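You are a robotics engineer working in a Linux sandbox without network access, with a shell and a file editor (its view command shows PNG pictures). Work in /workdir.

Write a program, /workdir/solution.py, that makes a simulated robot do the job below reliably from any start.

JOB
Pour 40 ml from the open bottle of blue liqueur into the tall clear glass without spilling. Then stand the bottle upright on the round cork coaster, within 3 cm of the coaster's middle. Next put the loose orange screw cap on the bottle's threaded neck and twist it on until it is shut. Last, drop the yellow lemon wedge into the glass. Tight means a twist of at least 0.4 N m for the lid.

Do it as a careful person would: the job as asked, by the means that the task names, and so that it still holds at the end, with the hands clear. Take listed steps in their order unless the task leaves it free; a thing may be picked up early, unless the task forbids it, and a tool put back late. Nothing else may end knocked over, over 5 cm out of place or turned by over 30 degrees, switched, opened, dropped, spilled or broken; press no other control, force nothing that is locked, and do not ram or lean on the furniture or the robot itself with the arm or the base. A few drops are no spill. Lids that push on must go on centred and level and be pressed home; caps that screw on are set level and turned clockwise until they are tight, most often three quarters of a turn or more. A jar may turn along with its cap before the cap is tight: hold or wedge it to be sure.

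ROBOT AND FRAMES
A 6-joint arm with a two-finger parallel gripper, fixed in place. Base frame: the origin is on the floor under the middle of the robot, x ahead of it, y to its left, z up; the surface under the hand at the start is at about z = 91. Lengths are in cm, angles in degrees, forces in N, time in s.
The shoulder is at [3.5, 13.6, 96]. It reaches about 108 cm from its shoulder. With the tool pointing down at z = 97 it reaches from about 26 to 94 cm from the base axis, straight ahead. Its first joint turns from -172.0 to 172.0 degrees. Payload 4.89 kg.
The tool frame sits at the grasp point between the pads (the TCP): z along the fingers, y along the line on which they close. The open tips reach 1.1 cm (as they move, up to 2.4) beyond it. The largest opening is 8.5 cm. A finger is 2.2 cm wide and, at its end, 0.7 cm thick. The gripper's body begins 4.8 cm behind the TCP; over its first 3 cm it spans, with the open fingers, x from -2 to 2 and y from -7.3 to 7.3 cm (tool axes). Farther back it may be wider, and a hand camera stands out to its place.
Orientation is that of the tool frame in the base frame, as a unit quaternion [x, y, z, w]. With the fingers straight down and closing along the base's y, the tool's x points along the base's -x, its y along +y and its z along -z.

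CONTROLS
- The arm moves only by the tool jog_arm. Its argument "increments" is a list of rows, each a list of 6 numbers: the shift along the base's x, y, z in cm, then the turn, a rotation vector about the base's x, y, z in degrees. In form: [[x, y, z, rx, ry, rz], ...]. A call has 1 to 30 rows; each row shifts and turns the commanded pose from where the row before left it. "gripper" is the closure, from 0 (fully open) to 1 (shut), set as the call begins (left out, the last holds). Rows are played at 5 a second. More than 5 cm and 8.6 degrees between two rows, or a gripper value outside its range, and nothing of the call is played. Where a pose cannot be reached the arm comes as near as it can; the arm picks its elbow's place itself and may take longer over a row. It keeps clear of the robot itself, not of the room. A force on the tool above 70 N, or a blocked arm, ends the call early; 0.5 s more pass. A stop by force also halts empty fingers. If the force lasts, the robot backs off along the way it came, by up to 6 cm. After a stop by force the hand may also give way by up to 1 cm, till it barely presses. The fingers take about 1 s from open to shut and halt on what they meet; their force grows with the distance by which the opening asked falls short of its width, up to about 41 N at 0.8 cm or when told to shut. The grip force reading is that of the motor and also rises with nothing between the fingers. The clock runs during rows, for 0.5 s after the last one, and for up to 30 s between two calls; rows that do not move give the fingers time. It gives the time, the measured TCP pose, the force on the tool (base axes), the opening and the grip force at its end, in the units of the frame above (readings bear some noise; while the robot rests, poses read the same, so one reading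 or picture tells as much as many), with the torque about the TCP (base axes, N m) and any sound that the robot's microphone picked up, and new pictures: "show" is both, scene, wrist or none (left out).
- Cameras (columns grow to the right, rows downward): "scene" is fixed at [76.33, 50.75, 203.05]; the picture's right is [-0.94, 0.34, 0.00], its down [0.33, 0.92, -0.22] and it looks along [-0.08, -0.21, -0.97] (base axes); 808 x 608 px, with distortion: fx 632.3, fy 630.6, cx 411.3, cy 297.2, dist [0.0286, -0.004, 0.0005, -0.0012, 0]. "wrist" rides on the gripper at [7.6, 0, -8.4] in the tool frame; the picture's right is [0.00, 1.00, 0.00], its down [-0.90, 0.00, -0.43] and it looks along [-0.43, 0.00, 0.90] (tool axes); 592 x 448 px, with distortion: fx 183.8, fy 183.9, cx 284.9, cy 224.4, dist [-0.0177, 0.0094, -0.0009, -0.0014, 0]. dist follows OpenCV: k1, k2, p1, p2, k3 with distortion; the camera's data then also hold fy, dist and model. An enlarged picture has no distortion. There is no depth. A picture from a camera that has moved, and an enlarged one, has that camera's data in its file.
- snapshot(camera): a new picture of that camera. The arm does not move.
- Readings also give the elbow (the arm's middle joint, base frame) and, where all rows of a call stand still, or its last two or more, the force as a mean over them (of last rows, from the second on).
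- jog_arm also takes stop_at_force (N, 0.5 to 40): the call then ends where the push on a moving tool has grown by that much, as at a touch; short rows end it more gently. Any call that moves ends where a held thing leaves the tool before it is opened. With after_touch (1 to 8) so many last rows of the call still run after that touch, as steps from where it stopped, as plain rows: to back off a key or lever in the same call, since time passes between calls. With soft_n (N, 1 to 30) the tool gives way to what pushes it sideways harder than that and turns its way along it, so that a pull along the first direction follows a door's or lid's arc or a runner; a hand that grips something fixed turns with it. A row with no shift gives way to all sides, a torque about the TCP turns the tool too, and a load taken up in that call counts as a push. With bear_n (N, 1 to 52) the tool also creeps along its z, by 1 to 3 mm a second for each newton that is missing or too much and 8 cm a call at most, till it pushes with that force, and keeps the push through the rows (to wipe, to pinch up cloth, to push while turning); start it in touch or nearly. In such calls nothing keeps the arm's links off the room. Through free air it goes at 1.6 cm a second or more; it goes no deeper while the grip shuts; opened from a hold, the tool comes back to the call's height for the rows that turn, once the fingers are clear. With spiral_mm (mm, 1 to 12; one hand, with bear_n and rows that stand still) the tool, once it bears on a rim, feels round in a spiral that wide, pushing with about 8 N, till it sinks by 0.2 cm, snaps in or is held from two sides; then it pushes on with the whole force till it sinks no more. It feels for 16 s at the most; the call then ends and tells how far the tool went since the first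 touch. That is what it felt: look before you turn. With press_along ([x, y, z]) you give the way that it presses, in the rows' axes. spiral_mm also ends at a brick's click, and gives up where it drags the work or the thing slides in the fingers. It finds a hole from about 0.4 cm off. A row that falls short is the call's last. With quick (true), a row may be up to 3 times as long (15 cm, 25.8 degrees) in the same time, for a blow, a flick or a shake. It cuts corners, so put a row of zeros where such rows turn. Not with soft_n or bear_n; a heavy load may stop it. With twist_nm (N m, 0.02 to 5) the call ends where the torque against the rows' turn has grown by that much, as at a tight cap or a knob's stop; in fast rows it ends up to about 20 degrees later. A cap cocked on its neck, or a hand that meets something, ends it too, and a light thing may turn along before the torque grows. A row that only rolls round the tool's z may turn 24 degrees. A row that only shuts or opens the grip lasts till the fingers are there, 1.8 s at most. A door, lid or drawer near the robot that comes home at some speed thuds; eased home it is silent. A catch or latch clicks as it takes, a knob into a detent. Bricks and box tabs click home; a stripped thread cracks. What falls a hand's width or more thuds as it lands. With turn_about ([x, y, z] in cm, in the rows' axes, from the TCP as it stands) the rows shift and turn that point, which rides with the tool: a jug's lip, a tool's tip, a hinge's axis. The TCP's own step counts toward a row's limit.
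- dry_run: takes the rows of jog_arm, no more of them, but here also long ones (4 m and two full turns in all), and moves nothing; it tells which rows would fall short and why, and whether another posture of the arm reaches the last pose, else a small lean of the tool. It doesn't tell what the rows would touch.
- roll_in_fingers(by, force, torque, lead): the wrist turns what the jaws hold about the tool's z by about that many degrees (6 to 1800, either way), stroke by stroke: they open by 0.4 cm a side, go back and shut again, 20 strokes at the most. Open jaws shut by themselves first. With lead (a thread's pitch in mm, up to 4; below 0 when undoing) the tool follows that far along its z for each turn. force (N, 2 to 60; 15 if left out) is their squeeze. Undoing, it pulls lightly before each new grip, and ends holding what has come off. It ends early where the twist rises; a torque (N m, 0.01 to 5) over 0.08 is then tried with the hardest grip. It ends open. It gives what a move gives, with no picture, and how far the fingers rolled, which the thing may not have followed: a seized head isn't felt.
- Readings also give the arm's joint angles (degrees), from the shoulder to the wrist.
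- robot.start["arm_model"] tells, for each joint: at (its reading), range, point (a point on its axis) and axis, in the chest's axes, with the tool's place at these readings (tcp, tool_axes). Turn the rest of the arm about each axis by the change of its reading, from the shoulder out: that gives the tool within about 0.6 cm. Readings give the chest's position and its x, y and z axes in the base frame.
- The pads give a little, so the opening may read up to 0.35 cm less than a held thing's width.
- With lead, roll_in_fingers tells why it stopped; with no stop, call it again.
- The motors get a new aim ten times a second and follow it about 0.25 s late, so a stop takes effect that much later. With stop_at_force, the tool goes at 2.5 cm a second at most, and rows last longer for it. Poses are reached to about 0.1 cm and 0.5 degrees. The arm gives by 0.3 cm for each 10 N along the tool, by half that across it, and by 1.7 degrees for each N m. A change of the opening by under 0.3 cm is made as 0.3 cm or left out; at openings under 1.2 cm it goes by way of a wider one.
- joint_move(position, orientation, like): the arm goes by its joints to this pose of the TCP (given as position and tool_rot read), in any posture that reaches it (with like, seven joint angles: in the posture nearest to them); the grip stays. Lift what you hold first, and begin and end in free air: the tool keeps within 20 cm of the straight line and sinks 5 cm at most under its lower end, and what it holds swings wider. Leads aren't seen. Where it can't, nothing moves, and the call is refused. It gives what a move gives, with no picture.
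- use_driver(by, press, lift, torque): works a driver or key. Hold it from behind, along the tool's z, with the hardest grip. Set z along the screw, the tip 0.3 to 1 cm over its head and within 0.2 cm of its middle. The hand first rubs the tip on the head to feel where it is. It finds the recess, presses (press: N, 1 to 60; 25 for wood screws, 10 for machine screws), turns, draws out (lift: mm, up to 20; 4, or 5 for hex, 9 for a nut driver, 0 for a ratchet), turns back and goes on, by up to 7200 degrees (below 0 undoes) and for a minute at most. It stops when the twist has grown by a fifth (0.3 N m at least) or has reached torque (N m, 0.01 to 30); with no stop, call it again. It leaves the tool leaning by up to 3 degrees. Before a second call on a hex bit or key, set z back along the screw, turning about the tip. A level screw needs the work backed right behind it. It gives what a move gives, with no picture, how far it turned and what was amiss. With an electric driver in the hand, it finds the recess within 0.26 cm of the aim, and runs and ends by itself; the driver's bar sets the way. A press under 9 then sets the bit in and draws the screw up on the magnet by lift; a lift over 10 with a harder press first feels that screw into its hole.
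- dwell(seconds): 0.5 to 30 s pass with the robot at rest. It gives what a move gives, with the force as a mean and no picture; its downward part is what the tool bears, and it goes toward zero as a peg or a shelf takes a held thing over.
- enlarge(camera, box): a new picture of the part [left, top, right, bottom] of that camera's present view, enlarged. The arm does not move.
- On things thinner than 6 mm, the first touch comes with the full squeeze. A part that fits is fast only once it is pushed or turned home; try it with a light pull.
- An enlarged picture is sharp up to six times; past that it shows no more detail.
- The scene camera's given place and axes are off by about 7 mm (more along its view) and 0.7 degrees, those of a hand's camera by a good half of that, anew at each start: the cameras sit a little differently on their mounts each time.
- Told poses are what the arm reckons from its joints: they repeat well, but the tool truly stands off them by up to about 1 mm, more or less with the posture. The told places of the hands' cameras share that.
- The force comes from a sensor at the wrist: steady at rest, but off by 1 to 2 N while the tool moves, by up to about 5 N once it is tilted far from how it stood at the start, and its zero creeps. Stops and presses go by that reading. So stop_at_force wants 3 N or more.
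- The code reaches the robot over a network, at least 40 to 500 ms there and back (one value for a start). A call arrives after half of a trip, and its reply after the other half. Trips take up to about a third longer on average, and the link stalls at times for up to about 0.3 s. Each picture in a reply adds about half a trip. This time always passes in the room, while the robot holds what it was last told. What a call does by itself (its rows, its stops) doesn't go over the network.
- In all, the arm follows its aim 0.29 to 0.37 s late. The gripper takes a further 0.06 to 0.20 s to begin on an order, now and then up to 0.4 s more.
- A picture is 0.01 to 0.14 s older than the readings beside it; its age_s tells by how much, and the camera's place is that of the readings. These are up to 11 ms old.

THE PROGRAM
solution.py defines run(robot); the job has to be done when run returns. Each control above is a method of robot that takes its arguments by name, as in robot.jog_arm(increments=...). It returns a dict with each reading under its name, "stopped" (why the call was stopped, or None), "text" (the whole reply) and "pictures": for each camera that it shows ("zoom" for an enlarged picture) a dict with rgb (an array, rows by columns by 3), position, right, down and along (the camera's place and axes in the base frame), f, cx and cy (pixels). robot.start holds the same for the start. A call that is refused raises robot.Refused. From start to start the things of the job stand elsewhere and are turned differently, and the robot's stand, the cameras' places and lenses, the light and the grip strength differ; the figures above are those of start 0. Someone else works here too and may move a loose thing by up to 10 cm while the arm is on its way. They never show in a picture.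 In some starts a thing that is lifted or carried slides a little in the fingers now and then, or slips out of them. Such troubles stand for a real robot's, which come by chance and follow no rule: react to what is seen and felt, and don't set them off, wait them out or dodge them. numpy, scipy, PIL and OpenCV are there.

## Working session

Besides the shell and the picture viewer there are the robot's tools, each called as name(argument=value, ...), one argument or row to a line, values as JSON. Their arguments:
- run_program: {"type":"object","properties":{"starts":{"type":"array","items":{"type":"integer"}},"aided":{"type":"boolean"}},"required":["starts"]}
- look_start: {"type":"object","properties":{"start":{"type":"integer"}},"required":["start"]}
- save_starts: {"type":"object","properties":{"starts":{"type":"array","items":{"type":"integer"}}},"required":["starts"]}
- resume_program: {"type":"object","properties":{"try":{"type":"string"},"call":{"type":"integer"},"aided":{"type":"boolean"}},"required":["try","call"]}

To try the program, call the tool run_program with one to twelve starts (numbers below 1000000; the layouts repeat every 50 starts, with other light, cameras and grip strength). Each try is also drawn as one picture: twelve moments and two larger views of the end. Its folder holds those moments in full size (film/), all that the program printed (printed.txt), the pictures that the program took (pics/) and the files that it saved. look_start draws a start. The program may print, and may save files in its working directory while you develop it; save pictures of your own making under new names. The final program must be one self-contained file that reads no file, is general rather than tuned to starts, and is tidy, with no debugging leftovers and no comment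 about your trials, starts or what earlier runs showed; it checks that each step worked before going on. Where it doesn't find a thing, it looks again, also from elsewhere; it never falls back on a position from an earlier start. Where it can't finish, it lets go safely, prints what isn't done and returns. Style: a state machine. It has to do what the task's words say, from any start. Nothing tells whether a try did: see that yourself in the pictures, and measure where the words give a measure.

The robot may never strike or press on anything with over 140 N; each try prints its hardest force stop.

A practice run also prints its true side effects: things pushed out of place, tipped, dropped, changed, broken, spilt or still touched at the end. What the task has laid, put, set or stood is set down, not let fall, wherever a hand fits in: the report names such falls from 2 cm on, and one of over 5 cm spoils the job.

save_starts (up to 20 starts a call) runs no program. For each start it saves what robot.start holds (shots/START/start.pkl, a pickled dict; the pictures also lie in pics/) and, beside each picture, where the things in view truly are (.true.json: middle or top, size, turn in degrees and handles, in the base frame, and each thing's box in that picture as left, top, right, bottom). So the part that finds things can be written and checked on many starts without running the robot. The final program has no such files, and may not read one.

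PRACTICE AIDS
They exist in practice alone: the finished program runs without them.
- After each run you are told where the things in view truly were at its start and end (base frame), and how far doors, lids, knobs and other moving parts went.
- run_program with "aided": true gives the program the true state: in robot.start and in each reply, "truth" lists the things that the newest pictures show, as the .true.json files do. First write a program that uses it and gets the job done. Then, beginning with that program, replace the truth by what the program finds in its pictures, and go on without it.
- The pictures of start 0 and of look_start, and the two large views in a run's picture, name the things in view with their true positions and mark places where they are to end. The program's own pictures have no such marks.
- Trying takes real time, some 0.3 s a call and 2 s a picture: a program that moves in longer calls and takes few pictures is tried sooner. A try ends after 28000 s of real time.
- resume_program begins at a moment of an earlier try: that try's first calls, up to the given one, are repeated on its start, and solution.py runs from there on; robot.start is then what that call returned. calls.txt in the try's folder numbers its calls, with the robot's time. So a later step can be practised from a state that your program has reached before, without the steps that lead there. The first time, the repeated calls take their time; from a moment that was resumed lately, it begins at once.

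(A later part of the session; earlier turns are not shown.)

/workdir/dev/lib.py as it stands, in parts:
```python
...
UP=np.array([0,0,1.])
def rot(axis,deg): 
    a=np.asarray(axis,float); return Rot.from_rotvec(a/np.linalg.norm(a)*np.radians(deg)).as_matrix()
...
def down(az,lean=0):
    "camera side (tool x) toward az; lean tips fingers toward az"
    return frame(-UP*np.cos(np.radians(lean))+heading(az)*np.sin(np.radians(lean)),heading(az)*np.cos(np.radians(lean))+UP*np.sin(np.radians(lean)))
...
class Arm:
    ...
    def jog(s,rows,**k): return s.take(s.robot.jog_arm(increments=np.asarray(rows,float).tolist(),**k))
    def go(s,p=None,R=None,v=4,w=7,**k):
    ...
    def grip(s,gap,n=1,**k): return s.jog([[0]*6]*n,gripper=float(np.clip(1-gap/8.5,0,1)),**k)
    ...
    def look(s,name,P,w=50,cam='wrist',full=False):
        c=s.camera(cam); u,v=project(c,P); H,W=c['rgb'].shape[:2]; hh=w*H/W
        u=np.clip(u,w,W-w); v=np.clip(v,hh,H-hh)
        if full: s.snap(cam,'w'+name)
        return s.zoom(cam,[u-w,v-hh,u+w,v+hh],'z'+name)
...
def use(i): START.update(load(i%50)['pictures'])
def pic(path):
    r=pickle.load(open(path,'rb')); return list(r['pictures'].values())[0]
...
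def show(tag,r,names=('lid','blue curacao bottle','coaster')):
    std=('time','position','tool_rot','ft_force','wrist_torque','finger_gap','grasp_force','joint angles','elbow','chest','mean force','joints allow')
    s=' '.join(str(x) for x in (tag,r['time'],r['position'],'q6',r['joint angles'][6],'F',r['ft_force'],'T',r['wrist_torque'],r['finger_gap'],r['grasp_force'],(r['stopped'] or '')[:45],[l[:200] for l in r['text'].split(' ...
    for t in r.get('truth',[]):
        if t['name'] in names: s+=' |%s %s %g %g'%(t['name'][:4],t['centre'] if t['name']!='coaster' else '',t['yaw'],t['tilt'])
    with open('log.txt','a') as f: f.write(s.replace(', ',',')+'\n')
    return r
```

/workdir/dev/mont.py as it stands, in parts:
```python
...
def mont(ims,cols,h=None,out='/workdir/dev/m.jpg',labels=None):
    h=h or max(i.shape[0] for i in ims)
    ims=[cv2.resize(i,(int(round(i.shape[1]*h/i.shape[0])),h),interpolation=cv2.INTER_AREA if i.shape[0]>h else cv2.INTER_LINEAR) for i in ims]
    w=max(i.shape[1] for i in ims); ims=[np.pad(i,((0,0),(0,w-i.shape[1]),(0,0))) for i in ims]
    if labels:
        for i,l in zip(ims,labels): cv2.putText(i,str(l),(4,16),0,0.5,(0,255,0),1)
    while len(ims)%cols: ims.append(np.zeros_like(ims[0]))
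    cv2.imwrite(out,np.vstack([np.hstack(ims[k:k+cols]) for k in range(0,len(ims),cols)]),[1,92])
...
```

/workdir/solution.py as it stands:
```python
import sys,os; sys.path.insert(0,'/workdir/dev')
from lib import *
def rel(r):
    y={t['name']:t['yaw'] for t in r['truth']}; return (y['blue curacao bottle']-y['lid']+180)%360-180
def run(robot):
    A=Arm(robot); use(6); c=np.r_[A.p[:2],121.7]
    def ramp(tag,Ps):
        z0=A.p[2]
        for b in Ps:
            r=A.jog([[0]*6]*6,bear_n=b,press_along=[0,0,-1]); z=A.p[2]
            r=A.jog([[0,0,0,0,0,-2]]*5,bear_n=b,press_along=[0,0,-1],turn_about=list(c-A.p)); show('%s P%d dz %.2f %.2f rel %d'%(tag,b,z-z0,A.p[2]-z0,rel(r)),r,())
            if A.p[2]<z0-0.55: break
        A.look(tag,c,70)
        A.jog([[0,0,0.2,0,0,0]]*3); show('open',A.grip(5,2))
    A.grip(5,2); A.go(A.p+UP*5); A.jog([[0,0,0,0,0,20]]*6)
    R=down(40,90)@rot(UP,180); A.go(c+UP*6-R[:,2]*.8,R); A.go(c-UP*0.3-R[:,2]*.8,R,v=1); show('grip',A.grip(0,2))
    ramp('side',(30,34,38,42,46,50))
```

View /workdir/dev/sheet1.jpg

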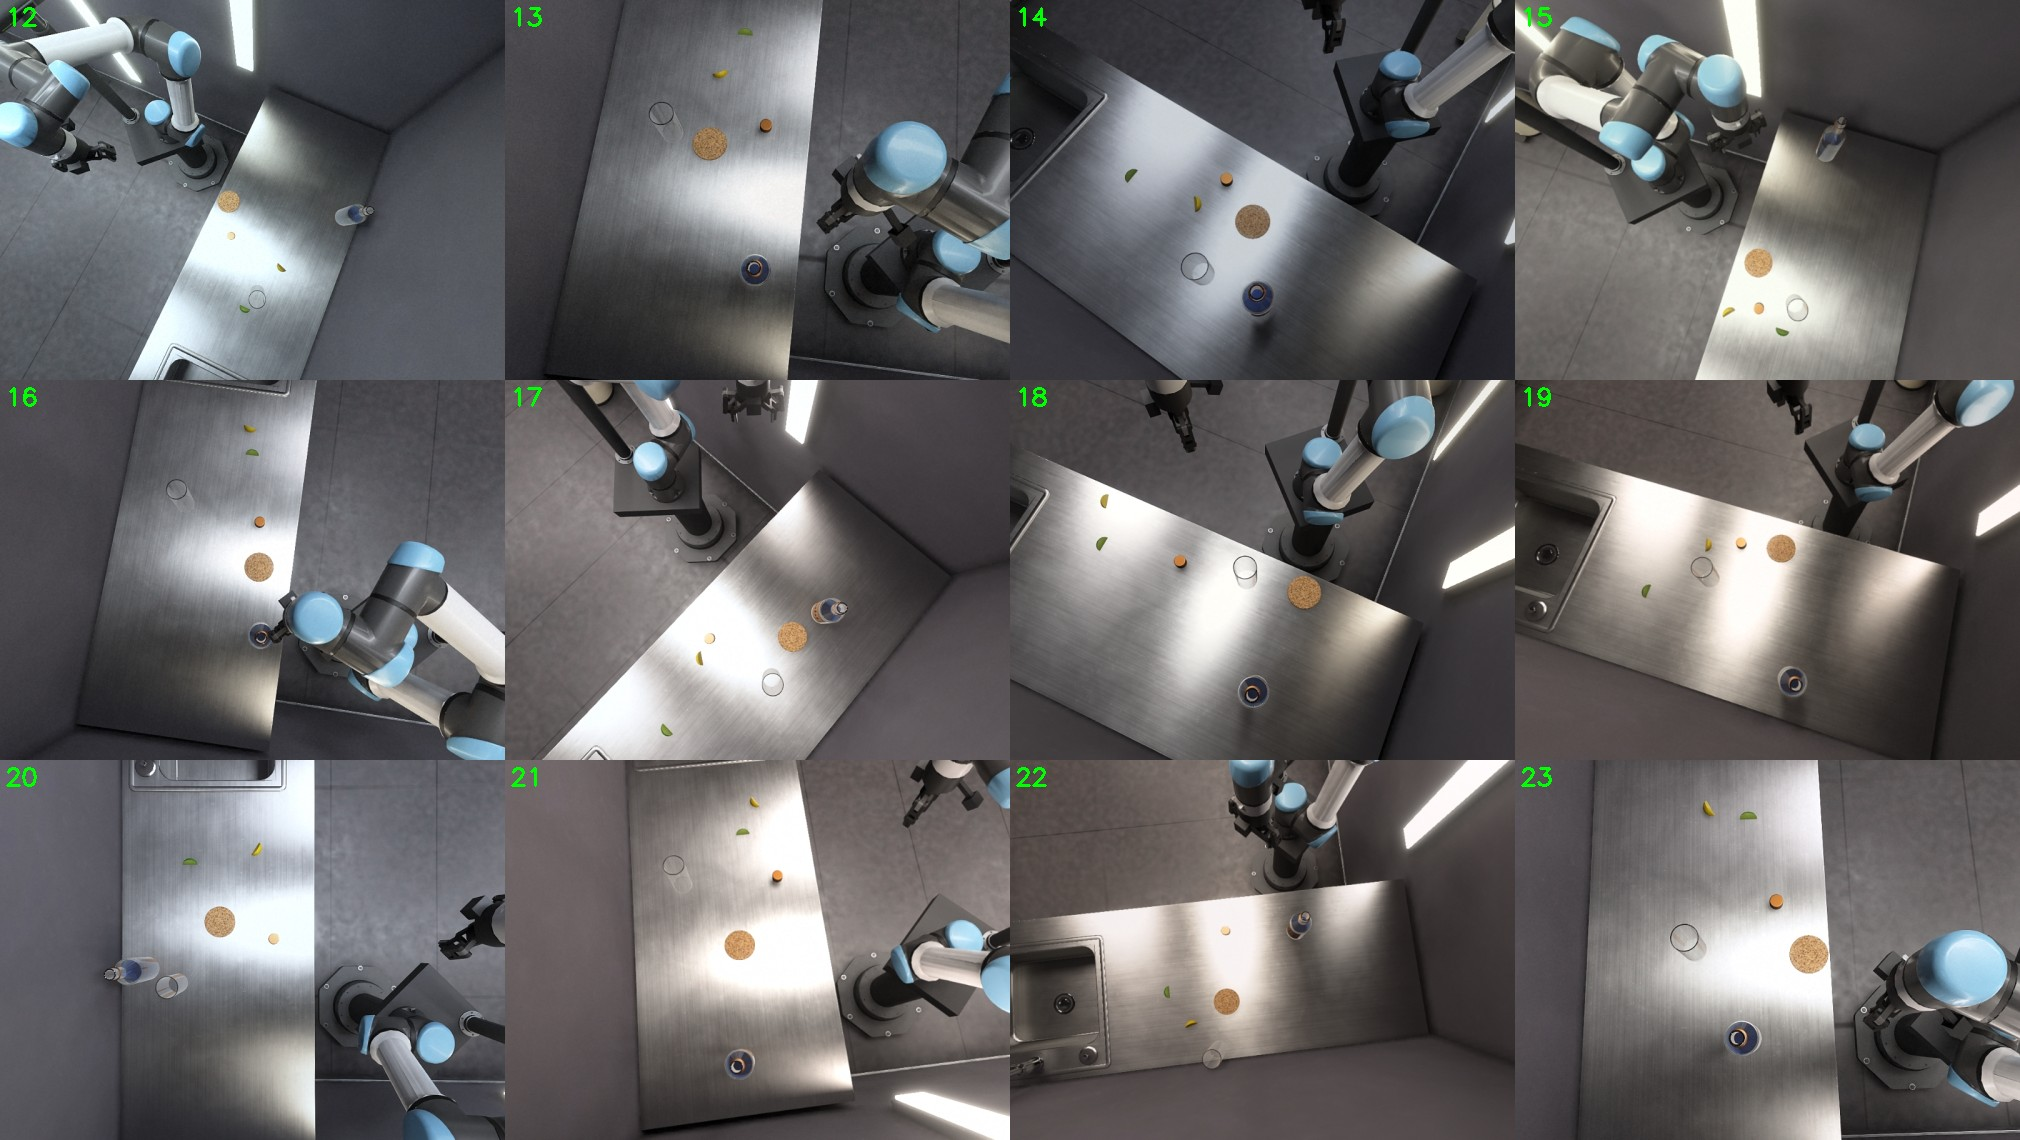

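View /workdir/dev/sheet2.jpg

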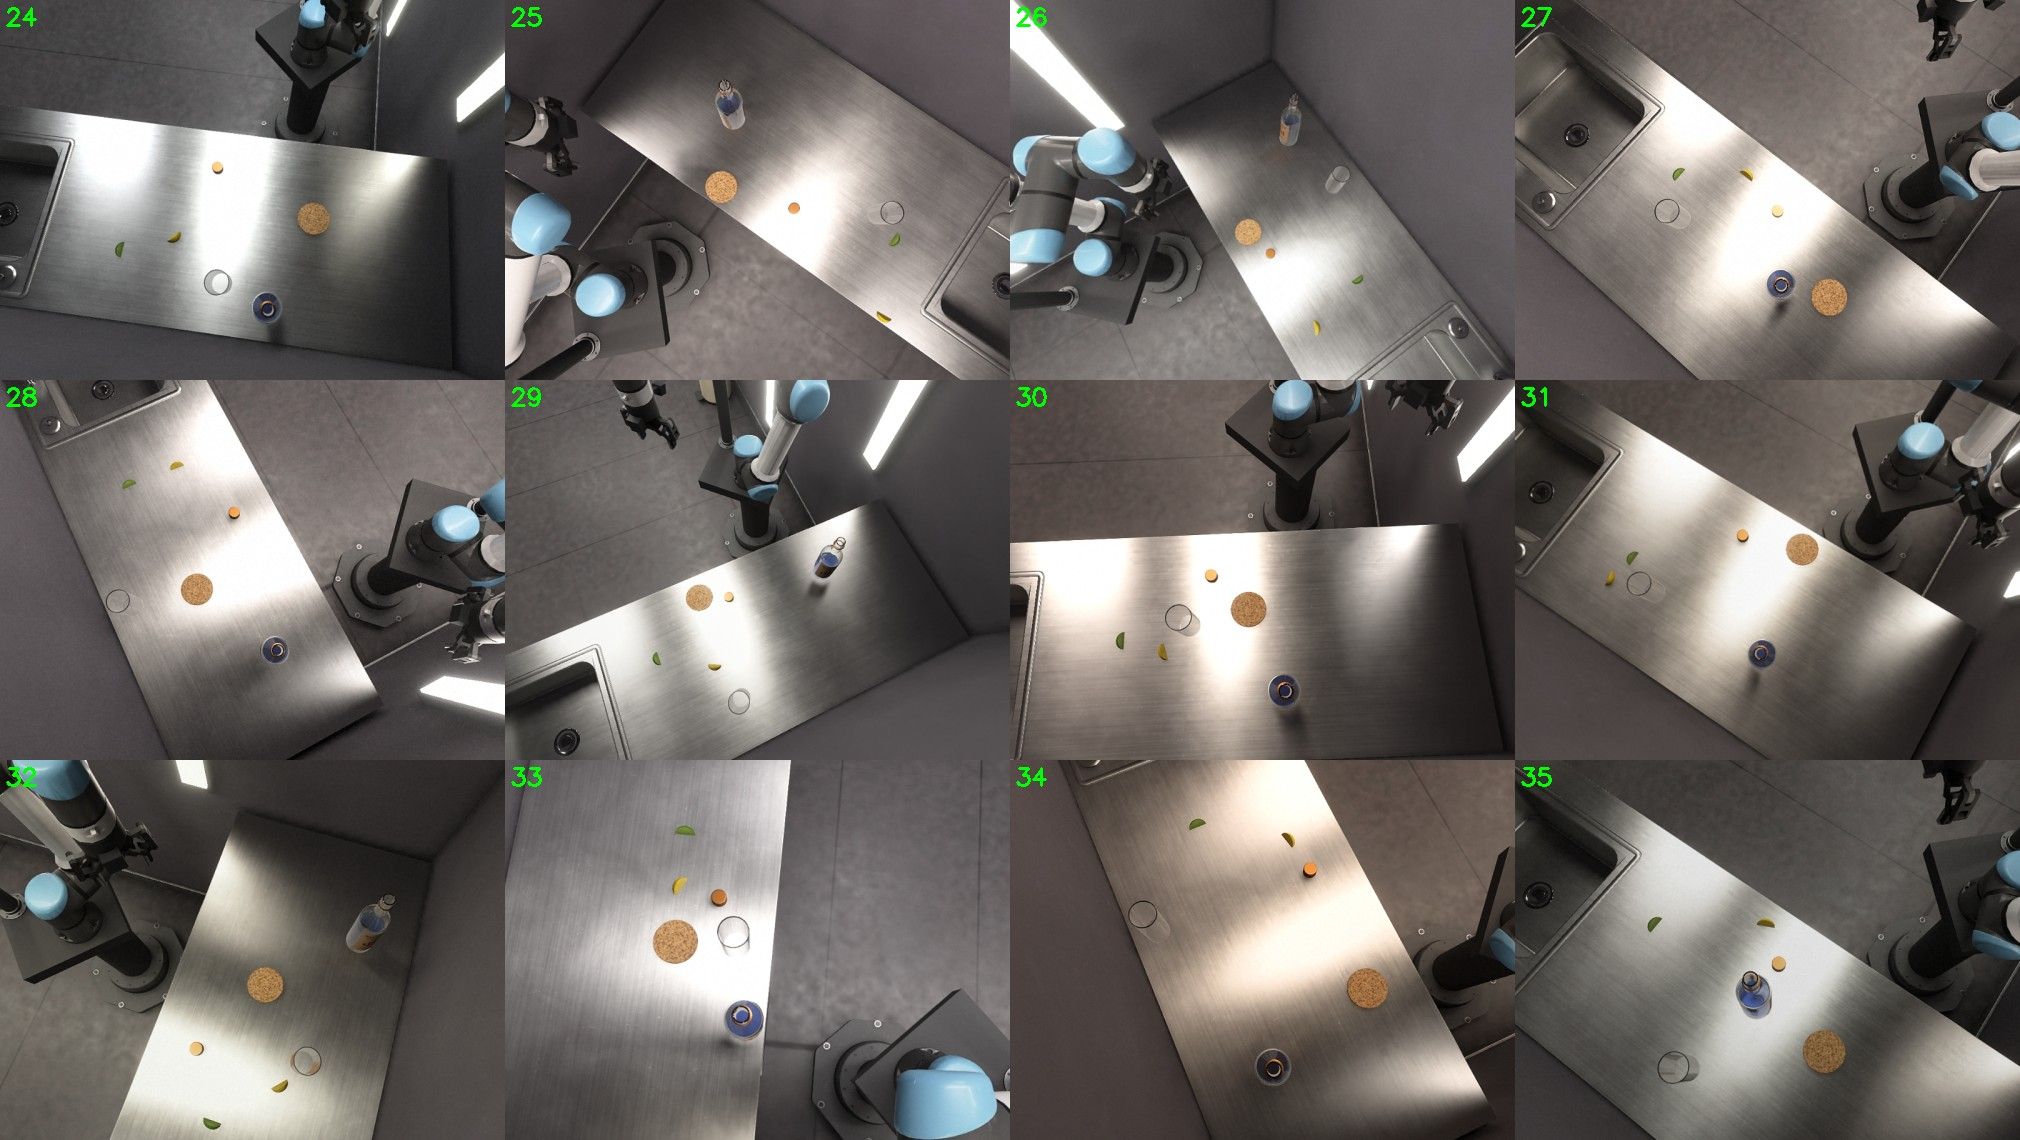

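View /workdir/dev/sheet3.jpg

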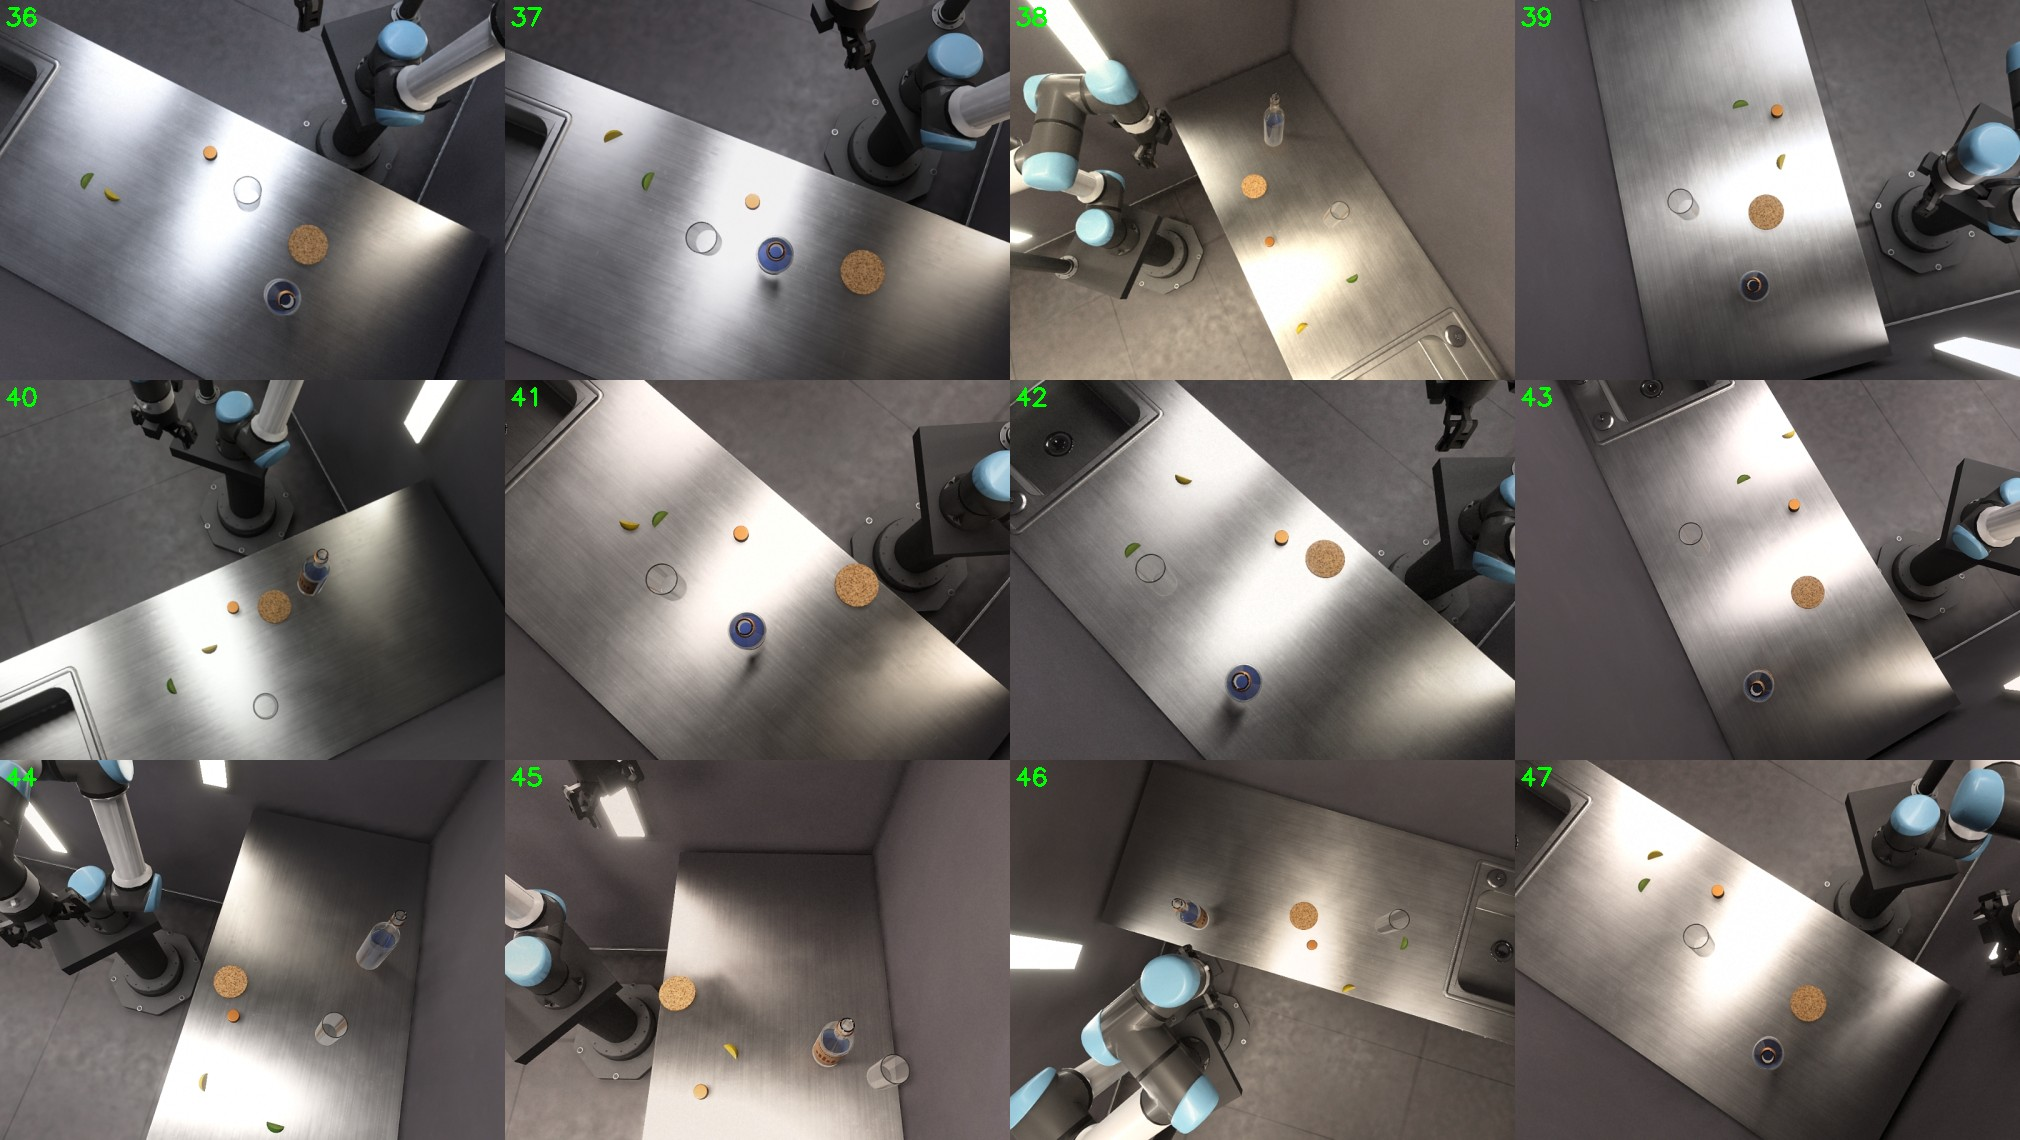

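```bash
cd /workdir; cut -c1-150 runs/016_start6/calls.txt; cat runs/016_start6/solution.py; cat runs/009_start0/solution.py; python - <<'E'
import sys; sys.path.insert(0,'dev')
from lib import *; from mont import mont
fs=['008_start0/wa','008_start0/za','008_start0/zb','009_start0/we','009_start0/ze','009_start0/zf']
mont([pic(f'runs/{f}.pkl')['rgb'][:,:,::-1].copy() for f in fs],3,448,labels=fs)
for f in fs: c=pic(f'runs/{f}.pkl'); print(f,c['rgb'].shape,c['f'],c['position'],c['along'])
E
```

```text
1 3.9 s joint_move
2 6.5 s jog_arm
3 7.8 s jog_arm
4 9.8 s jog_arm
5 11.7 s jog_arm
6 13.1 s jog_arm
7 15.5 s jog_arm
8 17.8 s jog_arm
9 19.4 s jog_arm
10 21.2 s dwell
11 22.9 s jog_arm
12 24.3 s jog_arm
13 26.9 s jog_arm
14 31.1 s joint_move
15 32.7 s jog_arm
16 34.6 s jog_arm
17 36.3 s jog_arm
18 38.4 s jog_arm
19 40.6 s jog_arm
20 43.2 s jog_arm
21 45.6 s jog_arm
22 48.8 s jog_arm
23 50.6 s jog_arm
24 52.6 s jog_arm
25 54.6 s jog_arm
26 56.7 s jog_arm
27 58.7 s jog_arm
28 60.8 s jog_arm
29 62.8 s jog_arm
30 64.8 s jog_arm
31 66.9 s jog_arm
32 69.2 s jog_arm
import sys,os; sys.path.insert(0,'/workdir/dev')
from lib import *
def get(r,n): return np.array([t for t in r['truth'] if t['name']==n][0]['centre'])
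def run(robot):
    A=Arm(robot); use(6)
    B=np.array([38.5,51.3,91]); C=np.array([54.8,35.9,91.6]); h=heading(55)
    A.jmove(B-h*15+UP*45,side(55),-1)
    r=A.go(B-h*15+UP*12,show='wrist'); B[:2]=get(r,'blue curacao bottle')[:2]
    A.go(B-h*8+UP*12); A.go(B+UP*12,v=1.5); show('grip',A.grip(0,2)); show('lift',A.go(A.p+UP*3,v=1))
    show('over',A.go(C+UP*14,side(40),v=3,show='scene'))
    show('down',A.go(C+UP*11,v=0.4,stop_at_force=6))
    show('down',A.jog([[0,0,-.05,0,0,0]]*4,stop_at_force=6))
    show('rest',robot.dwell(seconds=1))
    A.grip(8.5,2); A.go(A.p-heading(40)*10); A.go(A.p+UP*35)
    r=A.jmove(np.array([50,8,125.]),down(-30),1); r=A.go([55,8,110],show='wrist'); K=get(r,'lid'); K[2]=91; B=get(r,'blue curacao bottle'); B[2]=121.4
    A.grip(5.5,2); A.go(K+UP*8); A.go(K+UP*2.85,v=1)
    show('grip',A.grip(0,2)); 
    A.go(K+UP*37); A.go(B+UP*5.5,down(10),show='wrist')
    show('touch',A.go(B+UP*0,v=0.3,stop_at_force=6))
    show('bear',A.jog([[0]*6]*5,bear_n=15))
    for k in range(12):
        r=A.jog([[0,0,0,0,0,-5]]*6,bear_n=20,twist_nm=0.15); show('turn',r)
        if r['stopped']: break
import sys,os; sys.path.insert(0,'/workdir/dev')
from lib import *
def run(robot):
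    A=Arm(robot); use(0)
    G=np.array([84.8,40.5,91]); C=np.array([70.2,26.2,91.6]); h=heading(45); y=heading(-45)
    A.look('c',C+UP*14,150)
    A.go(A.p+UP*19); A.look('d',C+UP*28,60,full=True)
    A.go(A.p-y*20)
    hh=heading(0)
    A.go(G-hh*15+UP*32,side(0))
    R=side(0)@rot(UP,90)
    A.go(G-hh*15+UP*32+heading(90)*8,R)
    A.go(G-hh*15+UP*8.5+heading(90)*8,R); A.look('e',G+UP*2,full=True); A.look('f',G+UP*8,110)
008_start0/wa (448, 592, 3) 183.8 [ 51.25  31.05 112.65] [ 0.64  0.64 -0.43]
008_start0/za (450, 592, 3) 1071.5 [ 51.25  31.05 112.65] [ 0.64  0.64 -0.43]
008_start0/zb (450, 592, 3) 1076.8 [ 61.14  31.13 107.31] [ 0.36  0.91 -0.18]
009_start0/we (448, 592, 3) 183.8 [61.39 40.85 99.41] [ 0.9   0.43 -0.  ]
009_start0/ze (450, 592, 3) 1075.9 [61.39 40.87 99.43] [ 0.9   0.43 -0.  ]
009_start0/zf (450, 592, 3) 491.4 [61.39 40.87 99.43] [ 0.9   0.43 -0.  ]
```

View /workdir/dev/m.jpg

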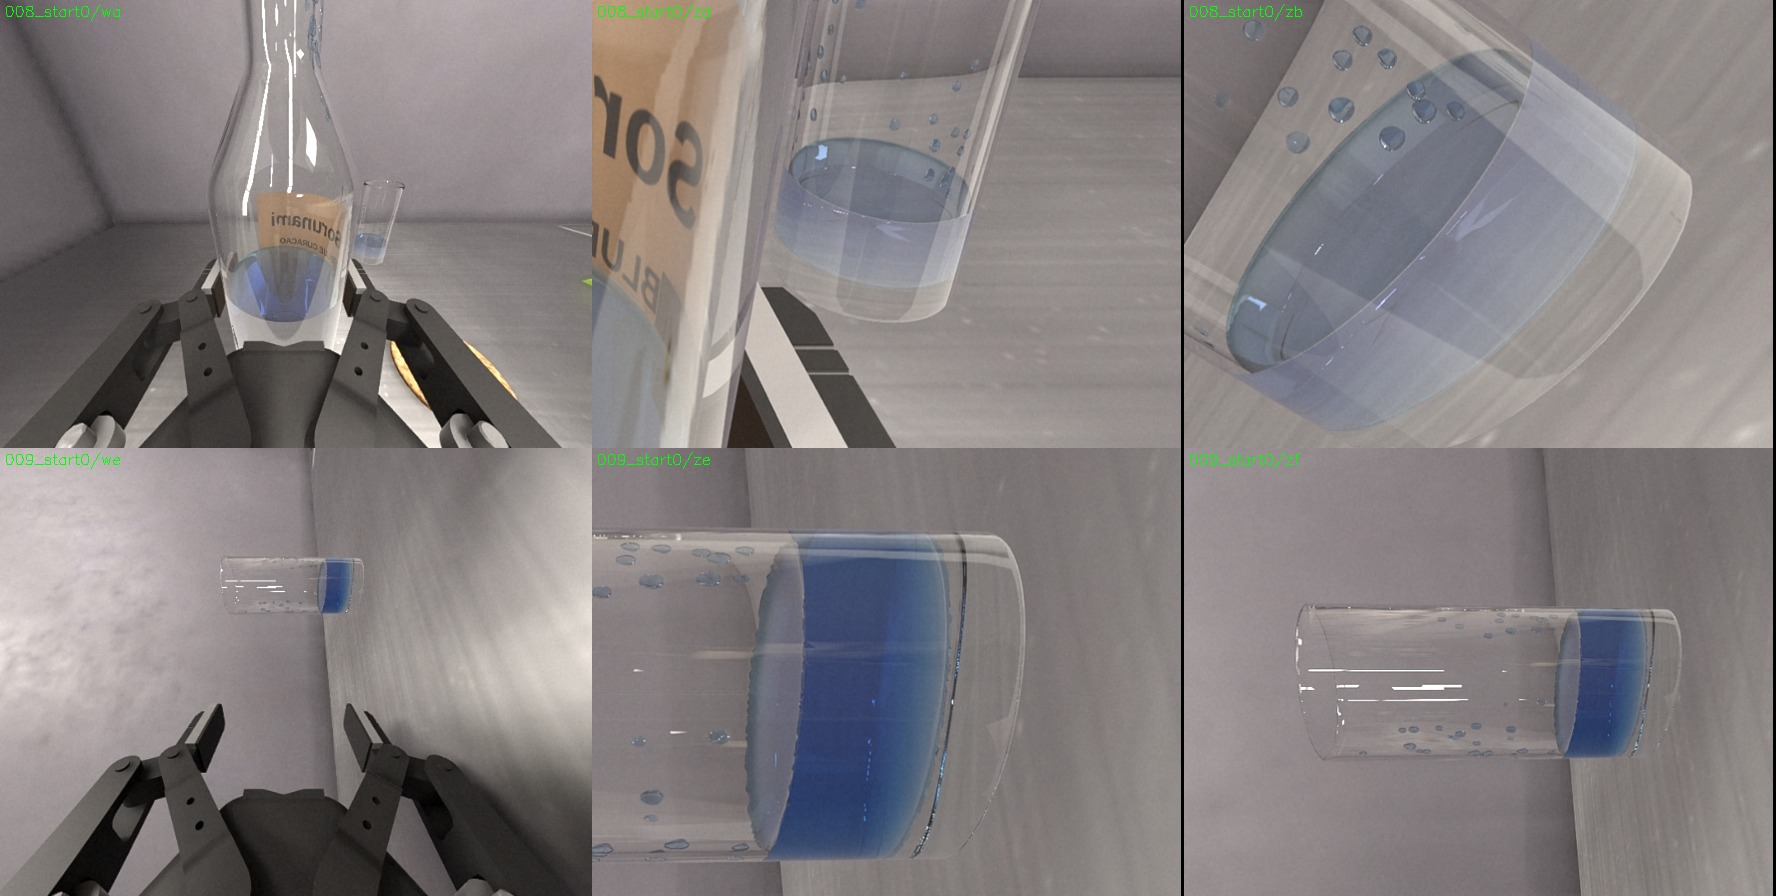

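```bash
cd /workdir; cat > solution.py <<'E'
import sys,os; sys.path.insert(0,'/workdir/dev')
from lib import *
def rel(r):
    y={t['name']:t['yaw'] for t in r['truth']}; return (y['blue curacao bottle']-y['lid']+180)%360-180
def run(robot):
    A=Arm(robot); use(6); c=np.r_[A.p[:2],121.7]
    def ramp(tag,Ps):
        z0=A.p[2]
        for b in Ps:
            r=A.jog([[0]*6]*6,bear_n=b,press_along=[0,0,-1]); z=A.p[2]
            r=A.jog([[0,0,0,0,0,-2]]*5,bear_n=b,press_along=[0,0,-1],turn_about=list(np.r_[c[:2]-A.p[:2],0]),show='wrist'); show('%s P%d dz %.2f %.2f rel %d'%(tag,b,z-z0,A.p[2]-z0,rel(r)),r)
            if A.p[2]<z0-0.9: break
        A.look(tag,c,70)
        A.jog([[0,0,0.2,0,0,0]]*3); show('open',A.grip(6,2))
    A.grip(6,2); A.go(A.p+UP*5); A.jog([[0,0,0,0,0,20]]*6)
    R0=down(np.degrees(np.arctan2(A.R[1,0],A.R[0,0])))
    R=R0@rot([1,0,0],20); p=c-UP*.9-R[:,2]*2.05
    A.go(p+UP*4,R); show('at',A.go(p,R,v=1)); show('grip',A.grip(0,2)); A.look('g',c,70)
    ramp('lean',(30,35,40,44,48,52))
E
```

```text
(no output)
```

resume_program(
  try="016_start6",
  call=32,
  aided=true,
)

```text
start 6: the program ran to its end; ended at 103 s after 20 calls; force stops 0; side effects: spare blue/cap is still touched; picture: runs/024_start6/film.png
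truly, at the start (base frame, cm): blue curacao bottle middle [38.5, 51.3, 105.9], turned -42.0 degrees; tall glass middle [70.1, 29.0, 98.5], turned 133.0 degrees; coaster middle [54.8, 35.9, 91.3], turned -30.0 degrees; lemon wedge middle [81.5, 12.2, 91.9], turned 0.0 degrees
truly, at the end (base frame, cm): blue curacao bottle middle [54.5, 35.1, 106.5], turned -78.0 degrees; tall glass middle [70.1, 29.0, 98.5], turned 133.0 degrees; coaster middle [54.7, 35.9, 91.3], turned -34.0 degrees; lemon wedge middle [81.5, 12.2, 91.9], turned 0.0 degrees; lid middle [54.5, 35.4, 120.6], turned -27.0 degrees
```

```bash
cd /workdir; cat runs/024_start6/log.txt; python - <<'E'
import sys; sys.path.insert(0,'dev')
from lib import *; from mont import mont
fs=['024_start6/zg','024_start6/zlean']
mont([pic(f'runs/{f}.pkl')['rgb'][:,:,::-1].copy() for f in fs],2,448,labels=fs)
E
```

```text
at 77.5 [54.43,36.47,122.69] q6 -9.1 F [0.0,0.1,0.6] T [-0.05,0.02,0.02] 6.01 0.1   |blue [55.0,36.0,106.5] -61 0 |coas  -31 0 |lid [55.0,36.0,120.5] -4 0
grip 79.4 [54.43,36.47,122.72] q6 -9.1 F [0.0,0.1,1.6] T [0.02,0.1,0.03] 3.72 33.3   |blue [54.9,36.0,106.5] -61 0 |coas  -31 0 |lid [54.9,36.0,120.5] -4 0
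lean P30 dz -0.01 -0.05 rel -50 83.6 [54.46,36.51,122.67] q6 1.2 F [0.4,-0.6,30.1] T [-0.09,0.02,0.29] 3.72 33.8   |blue [54.9,35.9,106.5] -64 0 |coas  -32 0 |lid [54.9,35.9,120.5] -14 0
lean P35 dz -0.06 -0.15 rel -50 87.6 [54.61,36.54,122.57] q6 11.9 F [1.6,-1.3,34.8] T [-0.24,0.13,0.31] 3.81 34.0   |blue [54.9,35.8,106.5] -68 0 |coas  -32 0 |lid [54.8,35.9,120.5] -18 0
lean P40 dz -0.16 -0.33 rel -50 91.5 [54.76,36.56,122.39] q6 22.1 F [1.6,-2.9,37.3] T [-0.32,0.27,0.21] 3.84 34.3   |blue [54.7,35.9,106.5] -72 0 |coas  -33 0 |lid [54.7,35.9,120.5] -22 0
lean P44 dz -0.37 -0.69 rel -50 95.5 [54.77,36.63,122.03] q6 31.8 F [1.3,-3.4,40.5] T [0.03,0.33,0.14] 3.88 33.5   |blue [54.6,36.0,106.5] -75 0 |coas  -33 0 |lid [54.5,36.1,120.5] -25 1
lean P48 dz -1.71 -1.86 rel -50 99.1 [54.92,36.84,120.86] q6 34.5 F [0.4,0.6,4.2] T [0.63,0.12,-0.01] 3.84 33.6 stopped in row 4: the held thing left the too  |blue [54.6,36.3,106.5] -77 2 |coas  -34 0 |lid [54.6,36.7,120.6] -27 2
open 102.6 [54.91,36.77,121.34] q6 34.9 F [0.4,-1.4,1.3] T [-0.01,0.08,0.0] 6.04 0.1   |blue [54.5,35.1,106.5] -78 1 |coas  -34 0 |lid [54.5,35.4,120.6] -27 1
```

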